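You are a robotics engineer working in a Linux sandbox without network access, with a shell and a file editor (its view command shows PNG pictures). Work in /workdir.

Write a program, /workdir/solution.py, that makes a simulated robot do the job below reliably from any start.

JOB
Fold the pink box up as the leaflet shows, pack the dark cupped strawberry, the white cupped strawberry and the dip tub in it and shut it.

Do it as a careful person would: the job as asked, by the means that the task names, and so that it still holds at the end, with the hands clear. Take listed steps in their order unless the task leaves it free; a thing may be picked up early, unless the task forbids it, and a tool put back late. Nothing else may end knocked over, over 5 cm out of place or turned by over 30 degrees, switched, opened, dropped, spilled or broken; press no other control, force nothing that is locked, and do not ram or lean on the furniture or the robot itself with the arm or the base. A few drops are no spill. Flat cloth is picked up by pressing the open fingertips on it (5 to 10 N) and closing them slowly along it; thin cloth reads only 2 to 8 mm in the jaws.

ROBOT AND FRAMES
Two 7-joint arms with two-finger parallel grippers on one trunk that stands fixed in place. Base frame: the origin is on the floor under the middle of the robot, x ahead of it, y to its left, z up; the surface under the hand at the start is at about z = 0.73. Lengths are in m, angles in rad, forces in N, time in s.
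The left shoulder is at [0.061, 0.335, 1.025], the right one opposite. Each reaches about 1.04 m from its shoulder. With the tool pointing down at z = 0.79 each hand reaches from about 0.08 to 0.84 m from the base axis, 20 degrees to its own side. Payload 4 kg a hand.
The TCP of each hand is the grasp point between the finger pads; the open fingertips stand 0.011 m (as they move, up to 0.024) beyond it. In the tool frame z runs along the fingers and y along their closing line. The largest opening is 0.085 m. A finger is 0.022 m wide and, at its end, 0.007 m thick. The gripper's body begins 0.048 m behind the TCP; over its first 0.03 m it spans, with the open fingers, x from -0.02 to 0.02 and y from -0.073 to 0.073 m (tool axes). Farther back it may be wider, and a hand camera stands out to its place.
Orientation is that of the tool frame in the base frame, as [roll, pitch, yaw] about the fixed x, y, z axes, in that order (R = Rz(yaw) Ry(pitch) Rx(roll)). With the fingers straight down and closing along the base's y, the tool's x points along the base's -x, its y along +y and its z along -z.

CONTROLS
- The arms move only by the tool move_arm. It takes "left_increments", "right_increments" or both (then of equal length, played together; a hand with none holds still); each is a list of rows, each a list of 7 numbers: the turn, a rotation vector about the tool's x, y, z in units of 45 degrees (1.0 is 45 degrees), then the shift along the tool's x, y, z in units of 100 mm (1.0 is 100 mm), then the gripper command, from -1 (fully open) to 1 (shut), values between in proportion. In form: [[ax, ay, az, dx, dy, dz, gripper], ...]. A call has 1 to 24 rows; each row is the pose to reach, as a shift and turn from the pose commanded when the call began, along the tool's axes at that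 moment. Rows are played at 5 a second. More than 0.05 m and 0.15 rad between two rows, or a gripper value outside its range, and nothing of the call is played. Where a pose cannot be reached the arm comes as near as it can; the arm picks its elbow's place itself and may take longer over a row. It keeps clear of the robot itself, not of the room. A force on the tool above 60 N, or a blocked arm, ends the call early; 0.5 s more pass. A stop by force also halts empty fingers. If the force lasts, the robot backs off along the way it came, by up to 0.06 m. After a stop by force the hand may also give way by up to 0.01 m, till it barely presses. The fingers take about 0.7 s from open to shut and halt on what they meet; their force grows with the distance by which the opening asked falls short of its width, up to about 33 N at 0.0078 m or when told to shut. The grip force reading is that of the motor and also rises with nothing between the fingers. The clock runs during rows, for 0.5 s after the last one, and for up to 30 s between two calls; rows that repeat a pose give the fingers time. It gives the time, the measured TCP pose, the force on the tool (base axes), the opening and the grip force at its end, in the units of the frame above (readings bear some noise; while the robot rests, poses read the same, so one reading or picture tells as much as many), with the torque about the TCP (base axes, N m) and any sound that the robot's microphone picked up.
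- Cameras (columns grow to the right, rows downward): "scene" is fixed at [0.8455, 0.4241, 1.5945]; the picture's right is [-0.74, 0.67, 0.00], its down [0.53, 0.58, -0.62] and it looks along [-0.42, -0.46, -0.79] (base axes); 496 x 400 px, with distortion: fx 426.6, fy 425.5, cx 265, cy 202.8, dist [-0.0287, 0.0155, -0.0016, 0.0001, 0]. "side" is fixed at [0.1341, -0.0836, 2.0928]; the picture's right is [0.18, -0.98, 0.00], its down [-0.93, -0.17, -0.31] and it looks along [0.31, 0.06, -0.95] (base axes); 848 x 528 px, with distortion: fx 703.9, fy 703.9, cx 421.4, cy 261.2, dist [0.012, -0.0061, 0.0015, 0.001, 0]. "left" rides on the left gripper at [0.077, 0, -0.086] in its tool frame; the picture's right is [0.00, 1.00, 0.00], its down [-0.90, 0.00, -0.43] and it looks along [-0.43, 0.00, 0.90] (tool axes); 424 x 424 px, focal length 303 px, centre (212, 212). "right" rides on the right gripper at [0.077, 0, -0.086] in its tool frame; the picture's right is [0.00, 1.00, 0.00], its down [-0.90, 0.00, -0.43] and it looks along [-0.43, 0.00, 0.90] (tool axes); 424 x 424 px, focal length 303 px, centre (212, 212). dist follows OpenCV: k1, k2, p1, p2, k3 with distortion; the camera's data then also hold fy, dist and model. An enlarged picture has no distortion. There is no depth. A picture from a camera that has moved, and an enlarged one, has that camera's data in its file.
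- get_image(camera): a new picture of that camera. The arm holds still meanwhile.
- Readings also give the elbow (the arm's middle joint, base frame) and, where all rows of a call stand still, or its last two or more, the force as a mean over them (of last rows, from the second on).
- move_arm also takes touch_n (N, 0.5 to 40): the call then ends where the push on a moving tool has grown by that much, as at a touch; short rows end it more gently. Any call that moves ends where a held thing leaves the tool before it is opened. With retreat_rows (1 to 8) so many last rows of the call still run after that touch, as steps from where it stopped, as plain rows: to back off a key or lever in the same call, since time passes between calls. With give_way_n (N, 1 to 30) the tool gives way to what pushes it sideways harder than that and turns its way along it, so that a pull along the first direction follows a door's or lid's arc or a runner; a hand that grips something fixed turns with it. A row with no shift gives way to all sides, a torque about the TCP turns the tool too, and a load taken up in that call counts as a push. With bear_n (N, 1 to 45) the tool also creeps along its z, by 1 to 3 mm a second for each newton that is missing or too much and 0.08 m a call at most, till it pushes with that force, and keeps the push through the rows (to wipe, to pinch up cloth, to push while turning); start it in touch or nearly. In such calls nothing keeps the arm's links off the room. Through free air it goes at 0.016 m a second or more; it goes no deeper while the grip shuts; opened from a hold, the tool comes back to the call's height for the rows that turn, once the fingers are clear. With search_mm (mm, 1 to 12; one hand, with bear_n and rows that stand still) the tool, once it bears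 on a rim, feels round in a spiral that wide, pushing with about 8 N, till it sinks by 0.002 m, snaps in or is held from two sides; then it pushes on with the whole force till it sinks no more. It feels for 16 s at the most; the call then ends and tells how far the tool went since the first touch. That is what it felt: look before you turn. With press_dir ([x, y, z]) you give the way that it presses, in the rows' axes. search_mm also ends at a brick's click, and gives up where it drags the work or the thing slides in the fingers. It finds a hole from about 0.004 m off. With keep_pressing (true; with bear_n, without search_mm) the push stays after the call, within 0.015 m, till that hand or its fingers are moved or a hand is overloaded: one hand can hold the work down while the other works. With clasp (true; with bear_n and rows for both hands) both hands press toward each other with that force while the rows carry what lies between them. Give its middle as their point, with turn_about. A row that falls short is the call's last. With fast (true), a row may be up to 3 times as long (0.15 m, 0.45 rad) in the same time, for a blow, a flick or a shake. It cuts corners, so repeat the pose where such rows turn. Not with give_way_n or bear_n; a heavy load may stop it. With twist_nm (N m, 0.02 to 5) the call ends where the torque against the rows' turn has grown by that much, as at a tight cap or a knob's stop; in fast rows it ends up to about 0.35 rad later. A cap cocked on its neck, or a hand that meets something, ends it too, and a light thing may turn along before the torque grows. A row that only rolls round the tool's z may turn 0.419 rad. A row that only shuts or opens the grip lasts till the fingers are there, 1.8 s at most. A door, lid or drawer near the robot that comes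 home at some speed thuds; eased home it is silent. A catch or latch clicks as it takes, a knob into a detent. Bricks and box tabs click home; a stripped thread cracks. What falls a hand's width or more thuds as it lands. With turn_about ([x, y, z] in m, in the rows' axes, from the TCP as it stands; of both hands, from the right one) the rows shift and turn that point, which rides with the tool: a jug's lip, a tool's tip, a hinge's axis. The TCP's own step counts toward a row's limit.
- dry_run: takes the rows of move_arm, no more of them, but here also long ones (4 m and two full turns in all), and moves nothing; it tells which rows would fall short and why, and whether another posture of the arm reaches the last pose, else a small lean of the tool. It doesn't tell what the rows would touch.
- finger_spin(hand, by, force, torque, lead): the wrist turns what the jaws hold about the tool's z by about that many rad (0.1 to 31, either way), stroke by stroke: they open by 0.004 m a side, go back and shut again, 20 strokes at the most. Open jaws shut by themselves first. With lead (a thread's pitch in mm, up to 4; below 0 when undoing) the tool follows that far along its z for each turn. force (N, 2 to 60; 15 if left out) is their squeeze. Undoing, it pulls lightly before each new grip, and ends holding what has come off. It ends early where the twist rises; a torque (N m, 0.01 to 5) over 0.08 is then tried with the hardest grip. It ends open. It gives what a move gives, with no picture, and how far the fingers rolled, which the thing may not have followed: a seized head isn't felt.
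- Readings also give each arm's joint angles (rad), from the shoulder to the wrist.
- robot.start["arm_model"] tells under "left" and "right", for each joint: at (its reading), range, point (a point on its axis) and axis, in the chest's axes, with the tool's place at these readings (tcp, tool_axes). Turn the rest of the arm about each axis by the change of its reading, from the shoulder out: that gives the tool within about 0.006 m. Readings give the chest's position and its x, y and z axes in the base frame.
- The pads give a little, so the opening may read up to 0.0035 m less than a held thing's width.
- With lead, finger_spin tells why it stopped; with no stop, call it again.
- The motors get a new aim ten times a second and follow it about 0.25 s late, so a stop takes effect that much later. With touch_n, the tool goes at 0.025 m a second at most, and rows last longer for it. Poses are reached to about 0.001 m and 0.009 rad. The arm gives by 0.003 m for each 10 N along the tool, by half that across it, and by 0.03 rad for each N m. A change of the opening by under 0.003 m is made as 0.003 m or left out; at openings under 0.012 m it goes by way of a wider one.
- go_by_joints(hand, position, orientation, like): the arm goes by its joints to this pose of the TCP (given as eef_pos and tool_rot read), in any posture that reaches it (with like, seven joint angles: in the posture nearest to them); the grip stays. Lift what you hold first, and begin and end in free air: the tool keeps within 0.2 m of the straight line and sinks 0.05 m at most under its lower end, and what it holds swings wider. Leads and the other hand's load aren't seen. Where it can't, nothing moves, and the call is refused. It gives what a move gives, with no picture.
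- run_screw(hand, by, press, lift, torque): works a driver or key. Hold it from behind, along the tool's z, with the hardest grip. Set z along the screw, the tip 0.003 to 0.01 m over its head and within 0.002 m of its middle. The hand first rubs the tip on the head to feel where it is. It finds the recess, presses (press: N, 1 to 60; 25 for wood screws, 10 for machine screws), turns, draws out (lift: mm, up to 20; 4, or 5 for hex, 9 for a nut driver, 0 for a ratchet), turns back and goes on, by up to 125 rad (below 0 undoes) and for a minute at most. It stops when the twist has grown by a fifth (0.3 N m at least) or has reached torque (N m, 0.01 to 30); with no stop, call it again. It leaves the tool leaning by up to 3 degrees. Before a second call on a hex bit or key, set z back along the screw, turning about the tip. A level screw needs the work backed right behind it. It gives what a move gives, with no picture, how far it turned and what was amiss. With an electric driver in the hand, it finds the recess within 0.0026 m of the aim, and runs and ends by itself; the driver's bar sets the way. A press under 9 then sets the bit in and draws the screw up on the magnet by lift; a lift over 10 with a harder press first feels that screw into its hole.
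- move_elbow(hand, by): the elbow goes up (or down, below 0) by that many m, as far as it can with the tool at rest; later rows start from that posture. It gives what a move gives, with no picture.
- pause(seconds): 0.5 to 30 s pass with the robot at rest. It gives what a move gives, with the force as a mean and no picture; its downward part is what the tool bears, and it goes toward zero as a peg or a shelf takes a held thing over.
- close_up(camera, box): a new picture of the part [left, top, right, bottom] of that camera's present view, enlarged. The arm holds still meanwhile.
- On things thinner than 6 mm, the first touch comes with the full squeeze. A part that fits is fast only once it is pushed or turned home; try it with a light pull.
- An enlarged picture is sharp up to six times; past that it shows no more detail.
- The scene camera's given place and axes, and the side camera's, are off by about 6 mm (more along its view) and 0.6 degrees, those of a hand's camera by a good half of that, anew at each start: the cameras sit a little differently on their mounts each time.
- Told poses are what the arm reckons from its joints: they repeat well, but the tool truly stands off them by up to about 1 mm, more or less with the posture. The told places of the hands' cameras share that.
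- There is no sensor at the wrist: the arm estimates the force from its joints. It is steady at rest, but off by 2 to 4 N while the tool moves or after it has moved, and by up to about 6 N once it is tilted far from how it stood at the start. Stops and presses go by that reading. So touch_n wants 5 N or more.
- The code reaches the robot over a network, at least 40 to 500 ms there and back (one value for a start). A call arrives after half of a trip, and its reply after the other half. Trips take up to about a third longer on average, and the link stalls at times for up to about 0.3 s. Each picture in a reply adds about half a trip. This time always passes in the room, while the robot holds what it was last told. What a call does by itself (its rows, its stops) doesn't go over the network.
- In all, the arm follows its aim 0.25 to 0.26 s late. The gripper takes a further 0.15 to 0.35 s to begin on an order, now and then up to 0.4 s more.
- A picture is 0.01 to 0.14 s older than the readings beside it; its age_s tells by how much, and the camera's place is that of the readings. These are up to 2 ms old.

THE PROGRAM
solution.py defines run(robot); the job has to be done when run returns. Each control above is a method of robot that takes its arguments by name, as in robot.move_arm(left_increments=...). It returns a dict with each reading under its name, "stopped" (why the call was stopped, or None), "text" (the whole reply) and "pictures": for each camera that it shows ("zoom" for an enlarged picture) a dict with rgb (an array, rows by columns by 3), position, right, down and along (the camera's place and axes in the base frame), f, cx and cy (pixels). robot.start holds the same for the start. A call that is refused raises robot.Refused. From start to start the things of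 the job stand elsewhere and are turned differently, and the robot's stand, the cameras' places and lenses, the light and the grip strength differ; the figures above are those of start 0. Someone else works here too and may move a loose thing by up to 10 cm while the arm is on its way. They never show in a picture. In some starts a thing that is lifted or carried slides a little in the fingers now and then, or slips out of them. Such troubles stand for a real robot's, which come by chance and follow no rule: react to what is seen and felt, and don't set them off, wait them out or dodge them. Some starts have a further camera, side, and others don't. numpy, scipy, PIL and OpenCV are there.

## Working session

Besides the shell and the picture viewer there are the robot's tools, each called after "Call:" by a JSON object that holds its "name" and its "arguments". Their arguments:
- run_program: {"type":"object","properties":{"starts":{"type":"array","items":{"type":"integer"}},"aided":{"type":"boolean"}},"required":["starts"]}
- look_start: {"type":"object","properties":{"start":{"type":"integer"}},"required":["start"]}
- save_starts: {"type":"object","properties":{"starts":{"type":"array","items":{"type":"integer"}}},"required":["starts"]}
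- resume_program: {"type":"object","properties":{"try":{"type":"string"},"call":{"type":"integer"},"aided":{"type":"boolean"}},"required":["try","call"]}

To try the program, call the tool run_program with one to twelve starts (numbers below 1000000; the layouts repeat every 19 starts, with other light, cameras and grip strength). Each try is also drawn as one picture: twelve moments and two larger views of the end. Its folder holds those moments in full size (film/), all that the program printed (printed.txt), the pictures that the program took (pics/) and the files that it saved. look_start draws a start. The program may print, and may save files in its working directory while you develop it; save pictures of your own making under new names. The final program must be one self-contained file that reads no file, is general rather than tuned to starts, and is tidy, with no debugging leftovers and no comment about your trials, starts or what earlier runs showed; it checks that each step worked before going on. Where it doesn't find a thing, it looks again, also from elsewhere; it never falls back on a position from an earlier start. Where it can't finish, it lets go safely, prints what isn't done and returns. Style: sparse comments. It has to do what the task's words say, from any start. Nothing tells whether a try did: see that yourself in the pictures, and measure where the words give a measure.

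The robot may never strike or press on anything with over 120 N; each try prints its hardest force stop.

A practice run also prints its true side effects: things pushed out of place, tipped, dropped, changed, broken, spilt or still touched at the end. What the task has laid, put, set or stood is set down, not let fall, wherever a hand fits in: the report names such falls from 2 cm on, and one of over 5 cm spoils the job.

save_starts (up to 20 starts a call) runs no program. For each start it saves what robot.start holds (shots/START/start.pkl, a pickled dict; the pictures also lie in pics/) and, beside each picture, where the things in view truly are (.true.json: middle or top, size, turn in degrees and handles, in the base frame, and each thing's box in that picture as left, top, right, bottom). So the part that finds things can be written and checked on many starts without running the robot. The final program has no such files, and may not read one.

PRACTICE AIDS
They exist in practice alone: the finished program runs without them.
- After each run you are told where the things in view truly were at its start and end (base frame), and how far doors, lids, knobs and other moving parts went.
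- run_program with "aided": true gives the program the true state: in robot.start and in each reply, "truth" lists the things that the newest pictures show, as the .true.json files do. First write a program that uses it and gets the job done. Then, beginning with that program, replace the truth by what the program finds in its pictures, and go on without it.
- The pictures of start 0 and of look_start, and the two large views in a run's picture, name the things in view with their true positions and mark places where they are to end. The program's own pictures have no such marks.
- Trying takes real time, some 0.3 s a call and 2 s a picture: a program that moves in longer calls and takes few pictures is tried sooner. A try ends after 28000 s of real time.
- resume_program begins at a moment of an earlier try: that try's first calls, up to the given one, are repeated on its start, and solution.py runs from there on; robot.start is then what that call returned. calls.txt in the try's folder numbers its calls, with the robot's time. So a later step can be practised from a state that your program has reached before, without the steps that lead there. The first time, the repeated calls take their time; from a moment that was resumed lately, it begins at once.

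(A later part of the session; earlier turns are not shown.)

Call:
{"name": "run_program", "arguments": {"starts": [9508,9509,9510,9511,9512,9513,9514,9515,9516,9517,9518,9521]}}

```text
start 9508: the program ran to its end; ended at 773 s after 305 calls; force stops 0; side effects: none; picture: runs/075_start9508/film.png
truly, at the start (base frame, m): pink box middle [0.468, 0.02, 0.731], turned -1.0 degrees; dark cupped strawberry middle [0.559, -0.22, 0.752], turned 45.0 degrees; pink box inside top [0.468, 0.022, 0.733], turned -1.0 degrees; white cupped strawberry middle [0.509, -0.269, 0.752], turned 45.0 degrees; dip tub middle [0.461, -0.319, 0.749], turned -45.0 degrees; order tray middle [0.51, -0.27, 0.735], turned -45.0 degrees; pink box left side middle [0.352, 0.021, 0.731], turned to -0.0 degrees (shut 90.0, open 0.0); pink box left back ear middle [0.353, 0.122, 0.731], turned to 0.0 degrees (shut 90.0, open 0.0); pink box left front ear middle [0.351, -0.081, 0.731], turned to -0.0 degrees (shut 90.0, open 0.0); pink box inner wall middle [0.466, -0.136, 0.731], turned to 0.0 degrees (shut 90.0, open 0.0); pink box back wall middle [0.469, 0.121, 0.731], turned to -0.0 degrees (shut 90.0, open 0.0); pink box front wall middle [0.467, -0.081, 0.731], turned to -0.0 degrees (shut 90.0, open 0.0); pink box wall top middle [0.467, -0.109, 0.731], turned to -0.0 degrees (shut 90.0, open 0.0); pink box left lid wing middle [0.364, 0.222, 0.731], turned to 0.0 degrees (shut 90.0, open 0.0); pink box lid middle [0.47, 0.217, 0.731], turned to 0.0 degrees (shut 90.0, open 0.0); pink box right side middle [0.584, 0.019, 0.731], turned to 0.0 degrees (shut 90.0, open 0.0)
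truly, at the end (base frame, m): pink box middle [0.469, 0.014, 0.731], turned 0.0 degrees; dark cupped strawberry middle [0.519, 0.028, 0.751], turned 88.0 degrees; pink box inside top [0.469, 0.016, 0.733], turned 0.0 degrees; white cupped strawberry middle [0.418, 0.03, 0.751], turned 85.0 degrees; dip tub middle [0.469, 0.003, 0.748], turned -33.0 degrees; order tray middle [0.51, -0.27, 0.735], turned -45.0 degrees; pink box wall top middle [0.469, -0.06, 0.78], turned to 92.2 degrees (shut 90.0, open 0.0); pink box left front ear middle [0.406, -0.059, 0.756], turned to 89.6 degrees (shut 90.0, open 0.0); pink box front wall middle [0.469, -0.063, 0.756], turned to 89.4 degrees (shut 90.0, open 0.0); pink box inner wall middle [0.469, -0.056, 0.756], turned to 87.0 degrees (shut 90.0, open 0.0); pink box lid flap middle [0.469, -0.053, 0.758], turned to 89.7 degrees (shut 90.0, open 0.0); pink box right front ear middle [0.53, -0.06, 0.755], turned to 89.6 degrees (shut 90.0, open 0.0); pink box lid middle [0.469, 0.018, 0.779], turned to 90.6 degrees (shut 90.0, open 0.0); pink box left lid wing middle [0.381, 0.016, 0.76], turned to 87.9 degrees (shut 90.0, open 0.0); pink box left side middle [0.377, 0.014, 0.756], turned to 90.1 degrees (shut 90.0, open 0.0); pink box right lid wing middle [0.556, 0.015, 0.76], turned to 88.0 degrees (shut 90.0, open 0.0)
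truly, parts that move: pink box left side turns from 90 (shut) to 0 (open) degrees: -0 at the start, -0 to 160.7 on the way, 90.1 at the end; pink box left back ear turns from 90 (shut) to 0 (open) degrees: 0 at the start, -78.1 to 160.8 on the way, 92.9 at the end; pink box left front ear turns from 90 (shut) to 0 (open) degrees: -0 at the start, -78.1 to 159.4 on the way, 89.6 at the end; pink box inner wall turns from 90 (shut) to 0 (open) degrees: 0 at the start, -1.6 to 109.2 on the way, 87 at the end; pink box back wall turns from 90 (shut) to 0 (open) degrees: -0 at the start, -0 to 90.6 on the way, 90.5 at the end; pink box front wall turns from 90 (shut) to 0 (open) degrees: -0 at the start, -0 to 90.6 on the way, 89.4 at the end; pink box wall top turns from 90 (shut) to 0 (open) degrees: -0 at the start, -0 to 98.2 on the way, 92.2 at the end; pink box left lid wing turns from 90 (shut) to 0 (open) degrees: 0 at the start, 0 to 107 on the way, 87.9 at the end

start 9509: the program ran to its end; ended at 682 s after 309 calls; force stops 0; side effects: none; picture: runs/075_start9509/film.png
truly, at the start (base frame, m): pink box middle [0.466, 0.034, 0.731], turned 22.0 degrees; dark cupped strawberry middle [0.637, -0.237, 0.752], turned 1.0 degrees; pink box inside top [0.465, 0.036, 0.733], turned 22.0 degrees; white cupped strawberry middle [0.567, -0.238, 0.752], turned 1.0 degrees; dip tub middle [0.497, -0.24, 0.749], turned -89.0 degrees; order tray middle [0.567, -0.239, 0.735], turned -89.0 degrees; pink box inner wall middle [0.524, -0.112, 0.731], turned to -0.0 degrees (shut 90.0, open 0.0); pink box wall top middle [0.514, -0.086, 0.731], turned to -0.0 degrees (shut 90.0, open 0.0); pink box back wall middle [0.429, 0.128, 0.731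], turned to -0.0 degrees (shut 90.0, open 0.0); pink box left front ear middle [0.396, -0.104, 0.731], turned to -0.0 degrees (shut 90.0, open 0.0); pink box front wall middle [0.503, -0.06, 0.731], turned to -0.0 degrees (shut 90.0, open 0.0); pink box lid middle [0.394, 0.217, 0.731], turned to -0.0 degrees (shut 90.0, open 0.0); pink box right back ear middle [0.537, 0.17, 0.731], turned to 0.0 degrees (shut 90.0, open 0.0); pink box left back ear middle [0.321, 0.085, 0.731], turned to 0.0 degrees (shut 90.0, open 0.0); pink box right lid wing middle [0.491, 0.259, 0.731], turned to 0.0 degrees (shut 90.0, open 0.0); pink box right side middle [0.574, 0.077, 0.731], turned to 0.0 degrees (shut 90.0, open 0.0)
truly, at the end (base frame, m): pink box middle [0.491, 0.023, 0.731], turned 11.0 degrees; dark cupped strawberry middle [0.539, 0.048, 0.751], turned 102.0 degrees; pink box inside top [0.49, 0.025, 0.733], turned 11.0 degrees; white cupped strawberry middle [0.44, 0.029, 0.751], turned 100.0 degrees; dip tub middle [0.494, 0.01, 0.748], turned -35.0 degrees; order tray middle [0.567, -0.239, 0.735], turned -89.0 degrees; pink box wall top middle [0.504, -0.049, 0.78], turned to 93.0 degrees (shut 90.0, open 0.0); pink box left front ear middle [0.444, -0.061, 0.756], turned to 89.6 degrees (shut 90.0, open 0.0); pink box front wall middle [0.505, -0.053, 0.756], turned to 89.4 degrees (shut 90.0, open 0.0); pink box inner wall middle [0.504, -0.046, 0.756], turned to 86.2 degrees (shut 90.0, open 0.0); pink box lid flap middle [0.503, -0.042, 0.757], turned to 89.6 degrees (shut 90.0, open 0.0); pink box right front ear middle [0.565, -0.038, 0.756], turned to 89.6 degrees (shut 90.0, open 0.0); pink box left lid wing middle [0.404, 0.008, 0.76], turned to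 88.0 degrees (shut 90.0, open 0.0); pink box left side middle [0.401, 0.006, 0.756], turned to 90.7 degrees (shut 90.0, open 0.0); pink box lid middle [0.49, 0.027, 0.779], turned to 90.7 degrees (shut 90.0, open 0.0); pink box back wall middle [0.476, 0.098, 0.756], turned to 90.5 degrees (shut 90.0, open 0.0)
truly, parts that move: pink box inner wall turns from 90 (shut) to 0 (open) degrees: -0 at the start, -1.6 to 109.8 on the way, 86.2 at the end; pink box wall top turns from 90 (shut) to 0 (open) degrees: -0 at the start, -1.4 to 98.1 on the way, 93 at the end; pink box back wall turns from 90 (shut) to 0 (open) degrees: -0 at the start, -0 to 90.5 on the way, 90.5 at the end; pink box left front ear turns from 90 (shut) to 0 (open) degrees: -0 at the start, -74.4 to 159.5 on the way, 89.6 at the end; pink box front wall turns from 90 (shut) to 0 (open) degrees: -0 at the start, -0 to 90.5 on the way, 89.4 at the end; pink box lid turns from 90 (shut) to 0 (open) degrees: -0 at the start, -0.4 to 90.7 on the way, 90.7 at the end; pink box right back ear turns from 90 (shut) to 0 (open) degrees: 0 at the start, -76.5 to 155.3 on the way, 90.1 at the end; pink box left back ear turns from 90 (shut) to 0 (open) degrees: 0 at the start, -74.4 to 160 on the way, 90.9 at the end

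start 9510: the program ran to its end; ended at 772 s after 302 calls; force stops 0; side effects: none; picture: runs/075_start9510/film.png
truly, at the start (base frame, m): pink box middle [0.41, 0.06, 0.731], turned 5.0 degrees; dark cupped strawberry middle [0.526, -0.262, 0.752], turned -9.0 degrees; pink box inside top [0.41, 0.062, 0.733], turned 5.0 degrees; white cupped strawberry middle [0.457, -0.251, 0.752], turned -9.0 degrees; dip tub middle [0.388, -0.241, 0.749], turned -99.0 degrees; pink box right side middle [0.526, 0.071, 0.731], turned to 0.0 degrees (shut 90.0, open 0.0); pink box right back ear middle [0.516, 0.171, 0.731], turned to 0.0 degrees (shut 90.0, open 0.0); box leaflet middle [0.763, 0.093, 0.863], turned -71.0 degrees; pink box right front ear middle [0.535, -0.031, 0.731], turned to -0.0 degrees (shut 90.0, open 0.0); pink box back wall middle [0.401, 0.161, 0.731], turned to -0.0 degrees (shut 90.0, open 0.0); order tray middle [0.457, -0.252, 0.735], turned -99.0 degrees; pink box right lid wing middle [0.497, 0.269, 0.731], turned to 0.0 degrees (shut 90.0, open 0.0); pink box front wall middle [0.42, -0.041, 0.731], turned to -0.0 degrees (shut 90.0, open 0.0); pink box wall top middle [0.422, -0.069, 0.731], turned to -0.0 degrees (shut 90.0, open 0.0); pink box lid middle [0.392, 0.256, 0.731], turned to 0.0 degrees (shut 90.0, open 0.0); pink box inner wall middle [0.425, -0.096, 0.731], turned to -0.0 degrees (shut 90.0, open 0.0)
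truly, at the end (base frame, m): pink box middle [0.43, 0.042, 0.731], turned -3.0 degrees; dark cupped strawberry middle [0.483, 0.055, 0.751], turned 85.0 degrees; pink box inside top [0.43, 0.044, 0.733], turned -3.0 degrees; white cupped strawberry middle [0.381, 0.059, 0.751], turned 86.0 degrees; dip tub middle [0.43, 0.032, 0.748], turned -62.0 degrees; order tray middle [0.457, -0.252, 0.735], turned -99.0 degrees; pink box wall top middle [0.426, -0.031, 0.78], turned to 91.7 degrees (shut 90.0, open 0.0); pink box front wall middle [0.426, -0.034, 0.756], turned to 89.4 degrees (shut 90.0, open 0.0); pink box inner wall middle [0.427, -0.027, 0.756], turned to 87.5 degrees (shut 90.0, open 0.0); pink box lid flap middle [0.427, -0.024, 0.758], turned to 90.0 degrees (shut 90.0, open 0.0); pink box right front ear middle [0.488, -0.034, 0.756], turned to 89.6 degrees (shut 90.0, open 0.0); pink box left front ear middle [0.365, -0.028, 0.756], turned to 89.6 degrees (shut 90.0, open 0.0); pink box back wall middle [0.434, 0.119, 0.756], turned to 90.5 degrees (shut 90.0, open 0.0); pink box left back ear middle [0.37, 0.118, 0.756], turned to 91.2 degrees (shut 90.0, open 0.0); pink box right back ear middle [0.497, 0.112, 0.756], turned to 90.4 degrees (shut 90.0, open 0.0); pink box lid middle [0.43, 0.047, 0.779], turned to 90.3 degrees (shut 90.0, open 0.0)
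truly, parts that move: pink box right side turns from 90 (shut) to 0 (open) degrees: 0 at the start, 0 to 160.6 on the way, 90.7 at the end; pink box right back ear turns from 90 (shut) to 0 (open) degrees: 0 at the start, -77.6 to 157.4 on the way, 90.4 at the end; pink box right front ear turns from 90 (shut) to 0 (open) degrees: -0 at the start, -77.6 to 160.8 on the way, 89.6 at the end; pink box back wall turns from 90 (shut) to 0 (open) degrees: -0 at the start, -0 to 90.5 on the way, 90.5 at the end; pink box right lid wing turns from 90 (shut) to 0 (open) degrees: 0 at the start, 0 to 102.7 on the way, 88 at the end; pink box front wall turns from 90 (shut) to 0 (open) degrees: -0 at the start, -0 to 90.6 on the way, 89.4 at the end; pink box wall top turns from 90 (shut) to 0 (open) degrees: -0 at the start, -0 to 97.6 on the way, 91.7 at the end; pink box lid turns from 90 (shut) to 0 (open) degrees: 0 at the start, -0.4 to 90.3 on the way, 90.3 at the end

start 9511: the program ran to its end; ended at 636 s after 279 calls; force stops 0; side effects: none; picture: runs/075_start9511/film.png
truly, at the start (base frame, m): pink box middle [0.512, 0.109, 0.731], turned -2.0 degrees; dark cupped strawberry middle [0.663, -0.223, 0.752], turned -4.0 degrees; pink box inside top [0.513, 0.111, 0.733], turned -2.0 degrees; white cupped strawberry middle [0.593, -0.218, 0.752], turned -4.0 degrees; dip tub middle [0.523, -0.213, 0.749], turned -94.0 degrees; order tray middle [0.593, -0.218, 0.735], turned -94.0 degrees; pink box left side middle [0.396, 0.113, 0.731], turned to 0.0 degrees (shut 90.0, open 0.0); pink box inner wall middle [0.507, -0.047, 0.731], turned to 0.0 degrees (shut 90.0, open 0.0); pink box left back ear middle [0.4, 0.214, 0.731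], turned to 0.0 degrees (shut 90.0, open 0.0); pink box back wall middle [0.516, 0.21, 0.731], turned to -0.0 degrees (shut 90.0, open 0.0); pink box wall top middle [0.508, -0.02, 0.731], turned to -0.0 degrees (shut 90.0, open 0.0); pink box left front ear middle [0.393, 0.011, 0.731], turned to -0.0 degrees (shut 90.0, open 0.0); pink box front wall middle [0.509, 0.008, 0.731], turned to -0.0 degrees (shut 90.0, open 0.0); pink box right side middle [0.629, 0.105, 0.731], turned to 0.0 degrees (shut 90.0, open 0.0); pink box left lid wing middle [0.414, 0.313, 0.731], turned to 0.0 degrees (shut 90.0, open 0.0); pink box right front ear middle [0.625, 0.003, 0.731], turned to -0.0 degrees (shut 90.0, open 0.0)
truly, at the end (base frame, m): pink box middle [0.513, 0.1, 0.731], turned -3.0 degrees; dark cupped strawberry middle [0.563, 0.11, 0.751], turned 86.0 degrees; pink box inside top [0.513, 0.101, 0.733], turned -3.0 degrees; white cupped strawberry middle [0.465, 0.116, 0.751], turned 86.0 degrees; dip tub middle [0.513, 0.084, 0.748], turned -58.0 degrees; order tray middle [0.593, -0.218, 0.735], turned -94.0 degrees; pink box left back ear middle [0.454, 0.176, 0.755], turned to 90.1 degrees (shut 90.0, open 0.0); pink box back wall middle [0.518, 0.176, 0.756], turned to 90.5 degrees (shut 90.0, open 0.0); pink box right back ear middle [0.581, 0.168, 0.756], turned to 90.9 degrees (shut 90.0, open 0.0); pink box left lid wing middle [0.426, 0.107, 0.761], turned to 88.1 degrees (shut 90.0, open 0.0); pink box lid middle [0.513, 0.104, 0.78], turned to 90.2 degrees (shut 90.0, open 0.0); pink box wall top middle [0.508, 0.026, 0.781], turned to 87.9 degrees (shut 90.0, open 0.0); pink box left side middle [0.422, 0.105, 0.756], turned to 91.2 degrees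 (shut 90.0, open 0.0); pink box left front ear middle [0.447, 0.03, 0.755], turned to 89.6 degrees (shut 90.0, open 0.0); pink box front wall middle [0.508, 0.023, 0.756], turned to 89.4 degrees (shut 90.0, open 0.0); pink box inner wall middle [0.509, 0.03, 0.757], turned to 91.3 degrees (shut 90.0, open 0.0)
truly, parts that move: pink box left side turns from 90 (shut) to 0 (open) degrees: 0 at the start, 0 to 161 on the way, 91.2 at the end; pink box inner wall turns from 90 (shut) to 0 (open) degrees: 0 at the start, -1.6 to 109.6 on the way, 91.3 at the end; pink box left back ear turns from 90 (shut) to 0 (open) degrees: 0 at the start, -78.5 to 156.3 on the way, 90.1 at the end; pink box back wall turns from 90 (shut) to 0 (open) degrees: -0 at the start, -0 to 90.5 on the way, 90.5 at the end; pink box wall top turns from 90 (shut) to 0 (open) degrees: -0 at the start, -0 to 97.9 on the way, 87.9 at the end; pink box left front ear turns from 90 (shut) to 0 (open) degrees: -0 at the start, -78.5 to 159.5 on the way, 89.6 at the end; pink box front wall turns from 90 (shut) to 0 (open) degrees: -0 at the start, -0 to 90.6 on the way, 89.4 at the end; pink box right side turns from 90 (shut) to 0 (open) degrees: 0 at the start, 0 to 160.3 on the way, 90.2 at the end

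start 9512: the program ran to its end; ended at 709 s after 283 calls; force stops 0; side effects: none; picture: runs/075_start9512/film.png
truly, at the start (base frame, m): pink box middle [0.54, 0.007, 0.731], turned 12.0 degrees; dark cupped strawberry middle [0.673, -0.204, 0.752], turned 103.0 degrees; pink box inside top [0.54, 0.009, 0.733], turned 12.0 degrees; white cupped strawberry middle [0.688, -0.272, 0.752], turned 103.0 degrees; dip tub middle [0.704, -0.34, 0.749], turned 13.0 degrees; pink box left back ear middle [0.407, 0.083, 0.731], turned to 0.0 degrees (shut 90.0, open 0.0); order tray middle [0.689, -0.272, 0.735], turned 13.0 degrees; pink box back wall middle [0.52, 0.106, 0.731], turned to -0.0 degrees (shut 90.0, open 0.0); pink box left side middle [0.427, -0.016, 0.731], turned to -0.0 degrees (shut 90.0, open 0.0); pink box left lid wing middle [0.397, 0.182, 0.731], turned to 0.0 degrees (shut 90.0, open 0.0); pink box inner wall middle [0.572, -0.146, 0.731], turned to -0.0 degrees (shut 90.0, open 0.0); pink box lid middle [0.501, 0.2, 0.731], turned to 0.0 degrees (shut 90.0, open 0.0); pink box wall top middle [0.566, -0.119, 0.731], turned to -0.0 degrees (shut 90.0, open 0.0); pink box left front ear middle [0.447, -0.117, 0.731], turned to -0.0 degrees (shut 90.0, open 0.0); pink box right back ear middle [0.634, 0.129, 0.731], turned to 0.0 degrees (shut 90.0, open 0.0); pink box front wall middle [0.561, -0.092, 0.731], turned to -0.0 degrees (shut 90.0, open 0.0)
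truly, at the end (base frame, m): pink box middle [0.539, 0.074, 0.731], turned 5.0 degrees; dark cupped strawberry middle [0.588, 0.093, 0.751], turned 91.0 degrees; pink box inside top [0.539, 0.075, 0.733], turned 5.0 degrees; white cupped strawberry middle [0.489, 0.084, 0.751], turned 94.0 degrees; dip tub middle [0.541, 0.062, 0.748], turned 73.0 degrees; pink box left back ear middle [0.47, 0.141, 0.755], turned to 91.0 degrees (shut 90.0, open 0.0); order tray middle [0.689, -0.272, 0.735], turned 13.0 degrees; pink box back wall middle [0.533, 0.15, 0.756], turned to 90.4 degrees (shut 90.0, open 0.0); pink box left front ear middle [0.484, -0.005, 0.755], turned to 89.6 degrees (shut 90.0, open 0.0); pink box wall top middle [0.546, 0.0, 0.781], turned to 87.9 degrees (shut 90.0, open 0.0); pink box front wall middle [0.546, -0.003, 0.756], turned to 89.4 degrees (shut 90.0, open 0.0); pink box inner wall middle [0.545, 0.004, 0.757], turned to 91.3 degrees (shut 90.0, open 0.0); pink box right back ear middle [0.597, 0.151, 0.755], turned to 91.2 degrees (shut 90.0, open 0.0); pink box lid flap middle [0.545, 0.007, 0.755], turned to 88.7 degrees (shut 90.0, open 0.0); pink box lid middle [0.539, 0.078, 0.778], turned to 91.6 degrees (shut 90.0, open 0.0); pink box left lid wing middle [0.452, 0.068, 0.759], turned to 88.0 degrees (shut 90.0, open 0.0)
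truly, parts that move: pink box left back ear turns from 90 (shut) to 0 (open) degrees: 0 at the start, -76.3 to 158.9 on the way, 91 at the end; pink box back wall turns from 90 (shut) to 0 (open) degrees: -0 at the start, -0 to 90.5 on the way, 90.4 at the end; pink box left side turns from 90 (shut) to 0 (open) degrees: -0 at the start, -0 to 160.3 on the way, 91.1 at the end; pink box left lid wing turns from 90 (shut) to 0 (open) degrees: 0 at the start, 0 to 109 on the way, 88 at the end; pink box inner wall turns from 90 (shut) to 0 (open) degrees: -0 at the start, -0.9 to 109 on the way, 91.3 at the end; pink box lid turns from 90 (shut) to 0 (open) degrees: 0 at the start, -0.4 to 91.6 on the way, 91.6 at the end; pink box wall top turns from 90 (shut) to 0 (open) degrees: -0 at the start, -1.1 to 98.2 on the way, 87.9 at the end; pink box left front ear turns from 90 (shut) to 0 (open) degrees: -0 at the start, -76.4 to 157.9 on the way, 89.6 at the end

start 9513: the program ran to its end; ended at 639 s after 283 calls; force stops 0; side effects: none; picture: runs/075_start9513/film.png
truly, at the start (base frame, m): pink box middle [0.445, -0.084, 0.731], turned -12.0 degrees; dark cupped strawberry middle [0.453, -0.358, 0.752], turned -9.0 degrees; pink box inside top [0.445, -0.082, 0.733], turned -12.0 degrees; white cupped strawberry middle [0.384, -0.347, 0.752], turned -9.0 degrees; dip tub middle [0.315, -0.336, 0.749], turned -99.0 degrees; pink box left side middle [0.332, -0.059, 0.731], turned to 0.0 degrees (shut 90.0, open 0.0); pink box left back ear middle [0.353, 0.039, 0.731], turned to 0.0 degrees (shut 90.0, open 0.0); order tray middle [0.384, -0.347, 0.735], turned -99.0 degrees; pink box back wall middle [0.467, 0.015, 0.731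], turned to -0.0 degrees (shut 90.0, open 0.0); pink box left front ear middle [0.31, -0.159, 0.731], turned to -0.0 degrees (shut 90.0, open 0.0); pink box front wall middle [0.423, -0.183, 0.731], turned to -0.0 degrees (shut 90.0, open 0.0); pink box wall top middle [0.417, -0.21, 0.731], turned to -0.0 degrees (shut 90.0, open 0.0); pink box left lid wing middle [0.385, 0.135, 0.731], turned to 0.0 degrees (shut 90.0, open 0.0); pink box inner wall middle [0.411, -0.237, 0.731], turned to 0.0 degrees (shut 90.0, open 0.0); pink box right side middle [0.558, -0.109, 0.731], turned to 0.0 degrees (shut 90.0, open 0.0); pink box lid middle [0.487, 0.109, 0.731], turned to 0.0 degrees (shut 90.0, open 0.0)
truly, at the end (base frame, m): pink box middle [0.426, -0.078, 0.731], turned -8.0 degrees; dark cupped strawberry middle [0.476, -0.071, 0.751], turned 81.0 degrees; white cupped strawberry middle [0.378, -0.057, 0.751], turned 79.0 degrees; dip tub middle [0.424, -0.093, 0.748], turned -52.0 degrees; pink box wall top middle [0.416, -0.151, 0.78], turned to 93.1 degrees (shut 90.0, open 0.0); order tray middle [0.384, -0.347, 0.735], turned -99.0 degrees; pink box front wall middle [0.415, -0.155, 0.756], turned to 89.4 degrees (shut 90.0, open 0.0); pink box right front ear middle [0.477, -0.16, 0.756], turned to 89.6 degrees (shut 90.0, open 0.0); pink box inner wall middle [0.416, -0.147, 0.756], turned to 86.1 degrees (shut 90.0, open 0.0); pink box lid flap middle [0.417, -0.144, 0.758], turned to 89.7 degrees (shut 90.0, open 0.0); pink box left front ear middle [0.355, -0.143, 0.756], turned to 89.6 degrees (shut 90.0, open 0.0); pink box lid middle [0.427, -0.074, 0.779], turned to 90.6 degrees (shut 90.0, open 0.0); pink box right lid wing middle [0.513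, -0.089, 0.76], turned to 88.0 degrees (shut 90.0, open 0.0); pink box right side middle [0.516, -0.091, 0.756], turned to 91.0 degrees (shut 90.0, open 0.0); pink box left lid wing middle [0.339, -0.065, 0.76], turned to 88.0 degrees (shut 90.0, open 0.0); pink box left side middle [0.336, -0.066, 0.756], turned to 90.8 degrees (shut 90.0, open 0.0)
truly, parts that move: pink box left side turns from 90 (shut) to 0 (open) degrees: 0 at the start, 0 to 160.5 on the way, 90.8 at the end; pink box left back ear turns from 90 (shut) to 0 (open) degrees: 0 at the start, -76.9 to 159.4 on the way, 90.9 at the end; pink box back wall turns from 90 (shut) to 0 (open) degrees: -0 at the start, -0 to 90.5 on the way, 90.5 at the end; pink box left front ear turns from 90 (shut) to 0 (open) degrees: -0 at the start, -76.9 to 160.1 on the way, 89.6 at the end; pink box front wall turns from 90 (shut) to 0 (open) degrees: -0 at the start, -0 to 90.5 on the way, 89.4 at the end; pink box wall top turns from 90 (shut) to 0 (open) degrees: -0 at the start, -0 to 97.5 on the way, 93.1 at the end; pink box left lid wing turns from 90 (shut) to 0 (open) degrees: 0 at the start, 0 to 109.1 on the way, 88 at the end; pink box inner wall turns from 90 (shut) to 0 (open) degrees: 0 at the start, -1.6 to 108.8 on the way, 86.1 at the end

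start 9514: the program ran to its end; ended at 726 s after 283 calls; force stops 0; side effects: none; picture: runs/075_start9514/film.png
truly, at the start (base frame, m): pink box middle [0.418, -0.07, 0.731], turned -3.0 degrees; dark cupped strawberry middle [0.506, -0.324, 0.752], turned -170.0 degrees; pink box inside top [0.418, -0.068, 0.733], turned -3.0 degrees; white cupped strawberry middle [0.575, -0.311, 0.752], turned -170.0 degrees; dip tub middle [0.643, -0.298, 0.749], turned 100.0 degrees; pink box back wall middle [0.424, 0.031, 0.731], turned to -0.0 degrees (shut 90.0, open 0.0); pink box right back ear middle [0.539, 0.025, 0.731], turned to 0.0 degrees (shut 90.0, open 0.0); pink box lid middle [0.428, 0.127, 0.731], turned to 0.0 degrees (shut 90.0, open 0.0); pink box right lid wing middle [0.534, 0.125, 0.731], turned to 0.0 degrees (shut 90.0, open 0.0); pink box right side middle [0.534, -0.076, 0.731], turned to 0.0 degrees (shut 90.0, open 0.0); pink box left back ear middle [0.308, 0.037, 0.731], turned to 0.0 degrees (shut 90.0, open 0.0); pink box left lid wing middle [0.323, 0.136, 0.731], turned to 0.0 degrees (shut 90.0, open 0.0); pink box left side middle [0.302, -0.064, 0.731], turned to -0.0 degrees (shut 90.0, open 0.0); pink box lid flap middle [0.433, 0.219, 0.731], turned to 0.0 degrees (shut 90.0, open 0.0); pink box front wall middle [0.413, -0.171, 0.731], turned to -0.0 degrees (shut 90.0, open 0.0); pink box right front ear middle [0.529, -0.178, 0.731], turned to -0.0 degrees (shut 90.0, open 0.0)
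truly, at the end (base frame, m): pink box middle [0.437, -0.067, 0.731], turned -2.0 degrees; dark cupped strawberry middle [0.486, -0.056, 0.751], turned -94.0 degrees; pink box inside top [0.437, -0.066, 0.733], turned -2.0 degrees; white cupped strawberry middle [0.385, -0.052, 0.751], turned -96.0 degrees; dip tub middle [0.433, -0.08, 0.748], turned 149.0 degrees; pink box wall top middle [0.434, -0.141, 0.78], turned to 92.4 degrees (shut 90.0, open 0.0); pink box front wall middle [0.434, -0.144, 0.756], turned to 89.4 degrees (shut 90.0, open 0.0); pink box inner wall middle [0.434, -0.137, 0.756], turned to 86.7 degrees (shut 90.0, open 0.0); pink box lid flap middle [0.434, -0.134, 0.756], turned to 89.2 degrees (shut 90.0, open 0.0); pink box left front ear middle [0.372, -0.139, 0.755], turned to 89.6 degrees (shut 90.0, open 0.0); pink box right front ear middle [0.496, -0.143, 0.756], turned to 89.6 degrees (shut 90.0, open 0.0); order tray middle [0.575, -0.311, 0.735], turned 100.0 degrees; pink box lid middle [0.437, -0.063, 0.779], turned to 91.1 degrees (shut 90.0, open 0.0); pink box left lid wing middle [0.349, -0.062, 0.76], turned to 88.1 degrees (shut 90.0, open 0.0); pink box left side middle [0.346, -0.064, 0.756], turned to 91.2 degrees (shut 90.0, open 0.0); pink box right lid wing middle [0.524, -0.068, 0.76], turned to 88.0 degrees (shut 90.0, open 0.0)
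truly, parts that move: pink box back wall turns from 90 (shut) to 0 (open) degrees: -0 at the start, -0 to 90.5 on the way, 90.5 at the end; pink box right back ear turns from 90 (shut) to 0 (open) degrees: 0 at the start, -75.6 to 159.1 on the way, 91.1 at the end; pink box lid turns from 90 (shut) to 0 (open) degrees: 0 at the start, -0.4 to 91.1 on the way, 91.1 at the end; pink box right lid wing turns from 90 (shut) to 0 (open) degrees: 0 at the start, 0 to 100 on the way, 88 at the end; pink box right side turns from 90 (shut) to 0 (open) degrees: 0 at the start, 0 to 160 on the way, 90.8 at the end; pink box left back ear turns from 90 (shut) to 0 (open) degrees: 0 at the start, -77.5 to 158.7 on the way, 91 at the end; pink box left lid wing turns from 90 (shut) to 0 (open) degrees: 0 at the start, -0.1 to 112.1 on the way, 88.1 at the end; pink box left side turns from 90 (shut) to 0 (open) degrees: -0 at the start, -0 to 160.6 on the way, 91.2 at the end

start 9515: the program ran to its end; ended at 716 s after 298 calls; force stops 0; side effects: none; picture: runs/075_start9515/film.png
truly, at the start (base frame, m): pink box middle [0.476, 0.107, 0.731], turned 4.0 degrees; dark cupped strawberry middle [0.436, -0.187, 0.752], turned 83.0 degrees; pink box inside top [0.475, 0.109, 0.733], turned 4.0 degrees; white cupped strawberry middle [0.428, -0.256, 0.752], turned 83.0 degrees; dip tub middle [0.42, -0.326, 0.749], turned -7.0 degrees; pink box left side middle [0.36, 0.098, 0.731], turned to -0.0 degrees (shut 90.0, open 0.0); pink box front wall middle [0.483, 0.006, 0.731], turned to -0.0 degrees (shut 90.0, open 0.0); pink box back wall middle [0.468, 0.208, 0.731], turned to -0.0 degrees (shut 90.0, open 0.0); pink box wall top middle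 [0.485, -0.022, 0.731], turned to -0.0 degrees (shut 90.0, open 0.0); order tray middle [0.428, -0.256, 0.735], turned -7.0 degrees; pink box left front ear middle [0.368, -0.004, 0.731], turned to -0.0 degrees (shut 90.0, open 0.0); pink box right side middle [0.591, 0.116, 0.731], turned to 0.0 degrees (shut 90.0, open 0.0); pink box left back ear middle [0.352, 0.199, 0.731], turned to 0.0 degrees (shut 90.0, open 0.0); pink box inner wall middle [0.487, -0.049, 0.731], turned to 0.0 degrees (shut 90.0, open 0.0); pink box right front ear middle [0.599, 0.014, 0.731], turned to -0.0 degrees (shut 90.0, open 0.0); pink box right back ear middle [0.584, 0.216, 0.731], turned to 0.0 degrees (shut 90.0, open 0.0)
truly, at the end (base frame, m): pink box middle [0.478, 0.099, 0.731], turned 3.0 degrees; dark cupped strawberry middle [0.528, 0.117, 0.751], turned 91.0 degrees; pink box inside top [0.478, 0.101, 0.733], turned 3.0 degrees; white cupped strawberry middle [0.428, 0.112, 0.751], turned 90.0 degrees; dip tub middle [0.48, 0.089, 0.748], turned 10.0 degrees; order tray middle [0.428, -0.256, 0.735], turned -7.0 degrees; pink box back wall middle [0.475, 0.176, 0.756], turned to 90.5 degrees (shut 90.0, open 0.0); pink box left back ear middle [0.411, 0.169, 0.756], turned to 91.1 degrees (shut 90.0, open 0.0); pink box lid middle [0.478, 0.104, 0.779], turned to 90.8 degrees (shut 90.0, open 0.0); pink box wall top middle [0.482, 0.026, 0.781], turned to 90.0 degrees (shut 90.0, open 0.0); pink box left front ear middle [0.42, 0.023, 0.756], turned to 89.6 degrees (shut 90.0, open 0.0); pink box front wall middle [0.482, 0.022, 0.756], turned to 89.4 degrees (shut 90.0, open 0.0); pink box left lid wing middle [0.391, 0.097, 0.76], turned to 88.0 degrees (shut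 90.0, open 0.0); pink box left side middle [0.387, 0.095, 0.756], turned to 90.9 degrees (shut 90.0, open 0.0); pink box inner wall middle [0.482, 0.03, 0.756], turned to 89.1 degrees (shut 90.0, open 0.0); pink box lid flap middle [0.482, 0.033, 0.757], turned to 89.5 degrees (shut 90.0, open 0.0)
truly, parts that move: pink box left side turns from 90 (shut) to 0 (open) degrees: -0 at the start, -0 to 160.2 on the way, 90.9 at the end; pink box front wall turns from 90 (shut) to 0 (open) degrees: -0 at the start, -0 to 90.5 on the way, 89.4 at the end; pink box back wall turns from 90 (shut) to 0 (open) degrees: -0 at the start, -0 to 90.5 on the way, 90.5 at the end; pink box wall top turns from 90 (shut) to 0 (open) degrees: -0 at the start, -0 to 97.9 on the way, 90 at the end; pink box left front ear turns from 90 (shut) to 0 (open) degrees: -0 at the start, -75.3 to 159.9 on the way, 89.6 at the end; pink box right side turns from 90 (shut) to 0 (open) degrees: 0 at the start, 0 to 160.3 on the way, 90.9 at the end; pink box left back ear turns from 90 (shut) to 0 (open) degrees: 0 at the start, -75.2 to 159.4 on the way, 91.1 at the end; pink box inner wall turns from 90 (shut) to 0 (open) degrees: 0 at the start, -1.5 to 109.3 on the way, 89.1 at the end

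start 9516: the program ran to its end; ended at 668 s after 277 calls; force stops 0; side effects: none; picture: runs/075_start9516/film.png
truly, at the start (base frame, m): pink box middle [0.509, 0.064, 0.731], turned -12.0 degrees; dark cupped strawberry middle [0.442, -0.238, 0.752], turned 108.0 degrees; pink box inside top [0.509, 0.066, 0.733], turned -12.0 degrees; white cupped strawberry middle [0.464, -0.304, 0.752], turned 108.0 degrees; dip tub middle [0.487, -0.371, 0.749], turned 18.0 degrees; pink box left front ear middle [0.374, -0.012, 0.731], turned to -0.0 degrees (shut 90.0, open 0.0); pink box left side middle [0.395, 0.088, 0.731], turned to 0.0 degrees (shut 90.0, open 0.0); pink box front wall middle [0.488, -0.035, 0.731], turned to -0.0 degrees (shut 90.0, open 0.0); pink box wall top middle [0.482, -0.062, 0.731], turned to -0.0 degrees (shut 90.0, open 0.0); pink box inner wall middle [0.476, -0.089, 0.731], turned to -0.0 degrees (shut 90.0, open 0.0); order tray middle [0.465, -0.304, 0.735], turned 18.0 degrees; pink box left back ear middle [0.417, 0.187, 0.731], turned to 0.0 degrees (shut 90.0, open 0.0); pink box back wall middle [0.53, 0.163, 0.731], turned to -0.0 degrees (shut 90.0, open 0.0); pink box right front ear middle [0.601, -0.061, 0.731], turned to -0.0 degrees (shut 90.0, open 0.0); pink box right side middle [0.622, 0.039, 0.731], turned to 0.0 degrees (shut 90.0, open 0.0); pink box left lid wing middle [0.448, 0.282, 0.731], turned to 0.0 degrees (shut 90.0, open 0.0)
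truly, at the end (base frame, m): pink box middle [0.506, 0.053, 0.731], turned -12.0 degrees; dark cupped strawberry middle [0.559, 0.058, 0.751], turned 76.0 degrees; pink box inside top [0.507, 0.055, 0.733], turned -12.0 degrees; white cupped strawberry middle [0.461, 0.078, 0.751], turned 77.0 degrees; dip tub middle [0.505, 0.042, 0.748], turned 67.0 degrees; order tray middle [0.465, -0.304, 0.735], turned 18.0 degrees; pink box wall top middle [0.492, -0.019, 0.781], turned to 88.2 degrees (shut 90.0, open 0.0); pink box front wall middle [0.491, -0.022, 0.756], turned to 89.4 degrees (shut 90.0, open 0.0); pink box inner wall middle [0.492, -0.015, 0.757], turned to 91.0 degrees (shut 90.0, open 0.0); pink box left front ear middle [0.431, -0.006, 0.756], turned to 89.6 degrees (shut 90.0, open 0.0); pink box lid flap middle [0.493, -0.012, 0.758], turned to 89.8 degrees (shut 90.0, open 0.0); pink box left back ear middle [0.459, 0.137, 0.756], turned to 91.9 degrees (shut 90.0, open 0.0); pink box right front ear middle [0.552, -0.031, 0.756], turned to 89.6 degrees (shut 90.0, open 0.0); pink box back wall middle [0.522, 0.128, 0.756], turned to 90.5 degrees (shut 90.0, open 0.0); pink box lid middle [0.507, 0.057, 0.779], turned to 90.5 degrees (shut 90.0, open 0.0); pink box left lid wing middle [0.421, 0.072, 0.76], turned to 88.0 degrees (shut 90.0, open 0.0)
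truly, parts that move: pink box left front ear turns from 90 (shut) to 0 (open) degrees: -0 at the start, -78.3 to 159.3 on the way, 89.6 at the end; pink box left side turns from 90 (shut) to 0 (open) degrees: 0 at the start, 0 to 161 on the way, 90.7 at the end; pink box front wall turns from 90 (shut) to 0 (open) degrees: -0 at the start, -0 to 90.6 on the way, 89.4 at the end; pink box wall top turns from 90 (shut) to 0 (open) degrees: -0 at the start, -0 to 98.4 on the way, 88.2 at the end; pink box inner wall turns from 90 (shut) to 0 (open) degrees: -0 at the start, -1.6 to 108.6 on the way, 91 at the end; pink box left back ear turns from 90 (shut) to 0 (open) degrees: 0 at the start, -78.3 to 159.6 on the way, 91.9 at the end; pink box back wall turns from 90 (shut) to 0 (open) degrees: -0 at the start, -0 to 90.6 on the way, 90.5 at the end; pink box right front ear turns from 90 (shut) to 0 (open) degrees: -0 at the start, -76.8 to 159.8 on the way, 89.6 at the end

start 9517: the program ran to its end; ended at 767 s after 310 calls; force stops 0; side effects: none; picture: runs/075_start9517/film.png
truly, at the start (base frame, m): pink box middle [0.393, 0.123, 0.731], turned 22.0 degrees; dark cupped strawberry middle [0.404, -0.175, 0.752], turned 176.0 degrees; pink box inside top [0.392, 0.125, 0.733], turned 22.0 degrees; white cupped strawberry middle [0.474, -0.18, 0.752], turned 176.0 degrees; dip tub middle [0.543, -0.184, 0.749], turned 86.0 degrees; pink box front wall middle [0.43, 0.029, 0.731], turned to -0.0 degrees (shut 90.0, open 0.0); pink box right side middle [0.501, 0.166, 0.731], turned to -0.0 degrees (shut 90.0, open 0.0); order tray middle [0.474, -0.179, 0.735], turned 86.0 degrees; pink box right front ear middle [0.539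, 0.071, 0.731], turned to -0.0 degrees (shut 90.0, open 0.0); pink box wall top middle [0.441, 0.003, 0.731], turned to -0.0 degrees (shut 90.0, open 0.0); pink box inner wall middle [0.451, -0.022, 0.731], turned to -0.0 degrees (shut 90.0, open 0.0); pink box back wall middle [0.355, 0.217, 0.731], turned to -0.0 degrees (shut 90.0, open 0.0); pink box right back ear middle [0.463, 0.26, 0.731], turned to 0.0 degrees (shut 90.0, open 0.0); pink box left side middle [0.285, 0.08, 0.731], turned to -0.0 degrees (shut 90.0, open 0.0); pink box left front ear middle [0.323, -0.015, 0.731], turned to -0.0 degrees (shut 90.0, open 0.0); pink box left back ear middle [0.248, 0.173, 0.731], turned to 0.0 degrees (shut 90.0, open 0.0)
truly, at the end (base frame, m): pink box middle [0.474, 0.119, 0.731], turned 4.0 degrees; dark cupped strawberry middle [0.523, 0.137, 0.751], turned -89.0 degrees; pink box inside top [0.474, 0.121, 0.733], turned 4.0 degrees; white cupped strawberry middle [0.424, 0.131, 0.751], turned -91.0 degrees; dip tub middle [0.476, 0.108, 0.748], turned 127.0 degrees; order tray middle [0.474, -0.179, 0.735], turned 86.0 degrees; pink box back wall middle [0.469, 0.195, 0.756], turned to 90.5 degrees (shut 90.0, open 0.0); pink box left back ear middle [0.406, 0.188, 0.755], turned to 90.7 degrees (shut 90.0, open 0.0); pink box right back ear middle [0.533, 0.196, 0.756], turned to 90.5 degrees (shut 90.0, open 0.0); pink box lid middle [0.474, 0.124, 0.778], turned to 91.1 degrees (shut 90.0, open 0.0); pink box left lid wing middle [0.386, 0.116, 0.76], turned to 88.0 degrees (shut 90.0, open 0.0); pink box left side middle [0.383, 0.113, 0.756], turned to 91.1 degrees (shut 90.0, open 0.0); pink box right lid wing middle [0.561, 0.126, 0.76], turned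 to 88.0 degrees (shut 90.0, open 0.0); pink box wall top middle [0.478, 0.046, 0.781], turned to 89.3 degrees (shut 90.0, open 0.0); pink box right side middle [0.565, 0.125, 0.756], turned to 90.9 degrees (shut 90.0, open 0.0); pink box left front ear middle [0.417, 0.042, 0.755], turned to 89.6 degrees (shut 90.0, open 0.0)
truly, parts that move: pink box front wall turns from 90 (shut) to 0 (open) degrees: -0 at the start, -0 to 90.6 on the way, 89.4 at the end; pink box right side turns from 90 (shut) to 0 (open) degrees: -0 at the start, -0 to 160.3 on the way, 90.9 at the end; pink box right front ear turns from 90 (shut) to 0 (open) degrees: -0 at the start, -76.4 to 160.2 on the way, 89.6 at the end; pink box wall top turns from 90 (shut) to 0 (open) degrees: -0 at the start, -0 to 98.2 on the way, 89.3 at the end; pink box inner wall turns from 90 (shut) to 0 (open) degrees: -0 at the start, -1.5 to 109.9 on the way, 89.9 at the end; pink box back wall turns from 90 (shut) to 0 (open) degrees: -0 at the start, -0 to 90.5 on the way, 90.5 at the end; pink box right back ear turns from 90 (shut) to 0 (open) degrees: 0 at the start, -76.4 to 158.4 on the way, 90.5 at the end; pink box left side turns from 90 (shut) to 0 (open) degrees: -0 at the start, -0 to 160.3 on the way, 91.1 at the end

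start 9518: the program ran to its end; ended at 642 s after 281 calls; force stops 0; side effects: none; picture: runs/075_start9518/film.png
truly, at the start (base frame, m): pink box middle [0.447, 0.103, 0.731], turned 0.0 degrees; dark cupped strawberry middle [0.536, -0.287, 0.752], turned -135.0 degrees; pink box inside top [0.447, 0.105, 0.733], turned 0.0 degrees; white cupped strawberry middle [0.585, -0.237, 0.752], turned -135.0 degrees; dip tub middle [0.634, -0.187, 0.749], turned 135.0 degrees; pink box right side middle [0.564, 0.102, 0.731], turned to 0.0 degrees (shut 90.0, open 0.0); pink box right front ear middle [0.563, 0.0, 0.731], turned to -0.0 degrees (shut 90.0, open 0.0); pink box right back ear middle [0.564, 0.203, 0.731], turned to 0.0 degrees (shut 90.0, open 0.0); pink box front wall middle [0.447, 0.002, 0.731], turned to -0.0 degrees (shut 90.0, open 0.0); pink box back wall middle [0.448, 0.204, 0.731], turned to -0.0 degrees (shut 90.0, open 0.0); pink box wall top middle [0.447, -0.026, 0.731], turned to -0.0 degrees (shut 90.0, open 0.0); pink box inner wall middle [0.446, -0.054, 0.731], turned to 0.0 degrees (shut 90.0, open 0.0); box leaflet middle [0.795, 0.114, 0.863], turned -94.0 degrees; pink box left side middle [0.331, 0.104, 0.731], turned to 0.0 degrees (shut 90.0, open 0.0); pink box right lid wing middle [0.554, 0.303, 0.731], turned to 0.0 degrees (shut 90.0, open 0.0); pink box lid middle [0.449, 0.3, 0.731], turned to 0.0 degrees (shut 90.0, open 0.0)
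truly, at the end (base frame, m): pink box middle [0.445, 0.093, 0.731], turned -2.0 degrees; dark cupped strawberry middle [0.494, 0.105, 0.751], turned -93.0 degrees; pink box inside top [0.445, 0.094, 0.733], turned -2.0 degrees; white cupped strawberry middle [0.394, 0.109, 0.751], turned -97.0 degrees; dip tub middle [0.445, 0.077, 0.748], turned 173.0 degrees; order tray middle [0.585, -0.237, 0.735], turned 135.0 degrees; pink box back wall middle [0.448, 0.169, 0.756], turned to 90.5 degrees (shut 90.0, open 0.0); pink box left back ear middle [0.384, 0.168, 0.755], turned to 90.5 degrees (shut 90.0, open 0.0); pink box right back ear middle [0.511, 0.163, 0.755], turned to 90.5 degrees (shut 90.0, open 0.0); pink box wall top middle [0.442, 0.019, 0.781], turned to 86.0 degrees (shut 90.0, open 0.0); pink box lid middle [0.445, 0.097, 0.779], turned to 91.0 degrees (shut 90.0, open 0.0); pink box front wall middle [0.442, 0.016, 0.756], turned to 89.4 degrees (shut 90.0, open 0.0); pink box inner wall middle [0.442, 0.023, 0.757], turned to 93.1 degrees (shut 90.0, open 0.0); pink box left front ear middle [0.381, 0.022, 0.756], turned to 89.6 degrees (shut 90.0, open 0.0); pink box lid flap middle [0.443, 0.026, 0.757], turned to 89.3 degrees (shut 90.0, open 0.0); pink box right front ear middle [0.504, 0.017, 0.756], turned to 89.6 degrees (shut 90.0, open 0.0)
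truly, parts that move: pink box right side turns from 90 (shut) to 0 (open) degrees: 0 at the start, 0 to 160.5 on the way, 91 at the end; pink box right front ear turns from 90 (shut) to 0 (open) degrees: -0 at the start, -77.2 to 157.4 on the way, 89.6 at the end; pink box right back ear turns from 90 (shut) to 0 (open) degrees: 0 at the start, -77.1 to 157.8 on the way, 90.5 at the end; pink box front wall turns from 90 (shut) to 0 (open) degrees: -0 at the start, -0 to 90.6 on the way, 89.4 at the end; pink box back wall turns from 90 (shut) to 0 (open) degrees: -0 at the start, -0 to 90.5 on the way, 90.5 at the end; pink box wall top turns from 90 (shut) to 0 (open) degrees: -0 at the start, -0.7 to 98.4 on the way, 86 at the end; pink box inner wall turns from 90 (shut) to 0 (open) degrees: 0 at the start, -1.6 to 109 on the way, 93.1 at the end; pink box left side turns from 90 (shut) to 0 (open) degrees: 0 at the start, 0 to 161 on the way, 91 at the end

start 9521: the program ran to its end; ended at 640 s after 292 calls; force stops 0; side effects: none; picture: runs/075_start9521/film.png
truly, at the start (base frame, m): pink box middle [0.351, 0.08, 0.731], turned 2.0 degrees; dark cupped strawberry middle [0.318, -0.324, 0.752], turned -175.0 degrees; pink box inside top [0.351, 0.082, 0.733], turned 2.0 degrees; white cupped strawberry middle [0.387, -0.318, 0.752], turned -175.0 degrees; dip tub middle [0.457, -0.312, 0.749], turned 95.0 degrees; box leaflet middle [0.705, 0.013, 0.863], turned -79.0 degrees; order tray middle [0.387, -0.318, 0.735], turned 95.0 degrees; pink box right front ear middle [0.471, -0.018, 0.731], turned to -0.0 degrees (shut 90.0, open 0.0); pink box right side middle [0.467, 0.084, 0.731], turned to 0.0 degrees (shut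 90.0, open 0.0); pink box front wall middle [0.355, -0.021, 0.731], turned to -0.0 degrees (shut 90.0, open 0.0); pink box wall top middle [0.356, -0.049, 0.731], turned to -0.0 degrees (shut 90.0, open 0.0); pink box inner wall middle [0.357, -0.077, 0.731], turned to -0.0 degrees (shut 90.0, open 0.0); pink box right back ear middle [0.463, 0.185, 0.731], turned to 0.0 degrees (shut 90.0, open 0.0); pink box back wall middle [0.348, 0.181, 0.731], turned to -0.0 degrees (shut 90.0, open 0.0); pink box left front ear middle [0.239, -0.027, 0.731], turned to -0.0 degrees (shut 90.0, open 0.0)
truly, at the end (base frame, m): pink box middle [0.395, 0.029, 0.731], turned -9.0 degrees; dark cupped strawberry middle [0.448, 0.035, 0.751], turned -102.0 degrees; pink box inside top [0.395, 0.03, 0.733], turned -9.0 degrees; white cupped strawberry middle [0.347, 0.052, 0.751], turned -102.0 degrees; dip tub middle [0.394, 0.016, 0.748], turned 97.0 degrees; order tray middle [0.387, -0.318, 0.735], turned 95.0 degrees; pink box wall top middle [0.383, -0.044, 0.78], turned to 93.1 degrees (shut 90.0, open 0.0); pink box right front ear middle [0.444, -0.054, 0.756], turned to 89.6 degrees (shut 90.0, open 0.0); pink box front wall middle [0.382, -0.047, 0.756], turned to 89.4 degrees (shut 90.0, open 0.0); pink box inner wall middle [0.384, -0.04, 0.756], turned to 86.1 degrees (shut 90.0, open 0.0); pink box lid flap middle [0.384, -0.037, 0.757], turned to 89.4 degrees (shut 90.0, open 0.0); pink box left front ear middle [0.322, -0.034, 0.756], turned to 89.6 degrees (shut 90.0, open 0.0); pink box lid middle [0.395, 0.033, 0.779], turned to 90.9 degrees (shut 90.0, open 0.0); pink box right lid wing middle [0.481, 0.017, 0.76], turned to 88.0 degrees (shut 90.0, open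 0.0); pink box right side middle [0.485, 0.014, 0.756], turned to 90.8 degrees (shut 90.0, open 0.0); pink box back wall middle [0.407, 0.104, 0.756], turned to 90.5 degrees (shut 90.0, open 0.0)
truly, parts that move: pink box right front ear turns from 90 (shut) to 0 (open) degrees: -0 at the start, -77 to 158.5 on the way, 89.6 at the end; pink box right side turns from 90 (shut) to 0 (open) degrees: 0 at the start, 0 to 160.4 on the way, 90.8 at the end; pink box front wall turns from 90 (shut) to 0 (open) degrees: -0 at the start, -0 to 90.5 on the way, 89.4 at the end; pink box wall top turns from 90 (shut) to 0 (open) degrees: -0 at the start, -0 to 98.2 on the way, 93.1 at the end; pink box inner wall turns from 90 (shut) to 0 (open) degrees: -0 at the start, -1.5 to 109.2 on the way, 86.1 at the end; pink box right back ear turns from 90 (shut) to 0 (open) degrees: 0 at the start, -76.9 to 158.1 on the way, 90 at the end; pink box back wall turns from 90 (shut) to 0 (open) degrees: -0 at the start, -0 to 90.5 on the way, 90.5 at the end; pink box left front ear turns from 90 (shut) to 0 (open) degrees: -0 at the start, -75.1 to 160 on the way, 89.6 at the end
```

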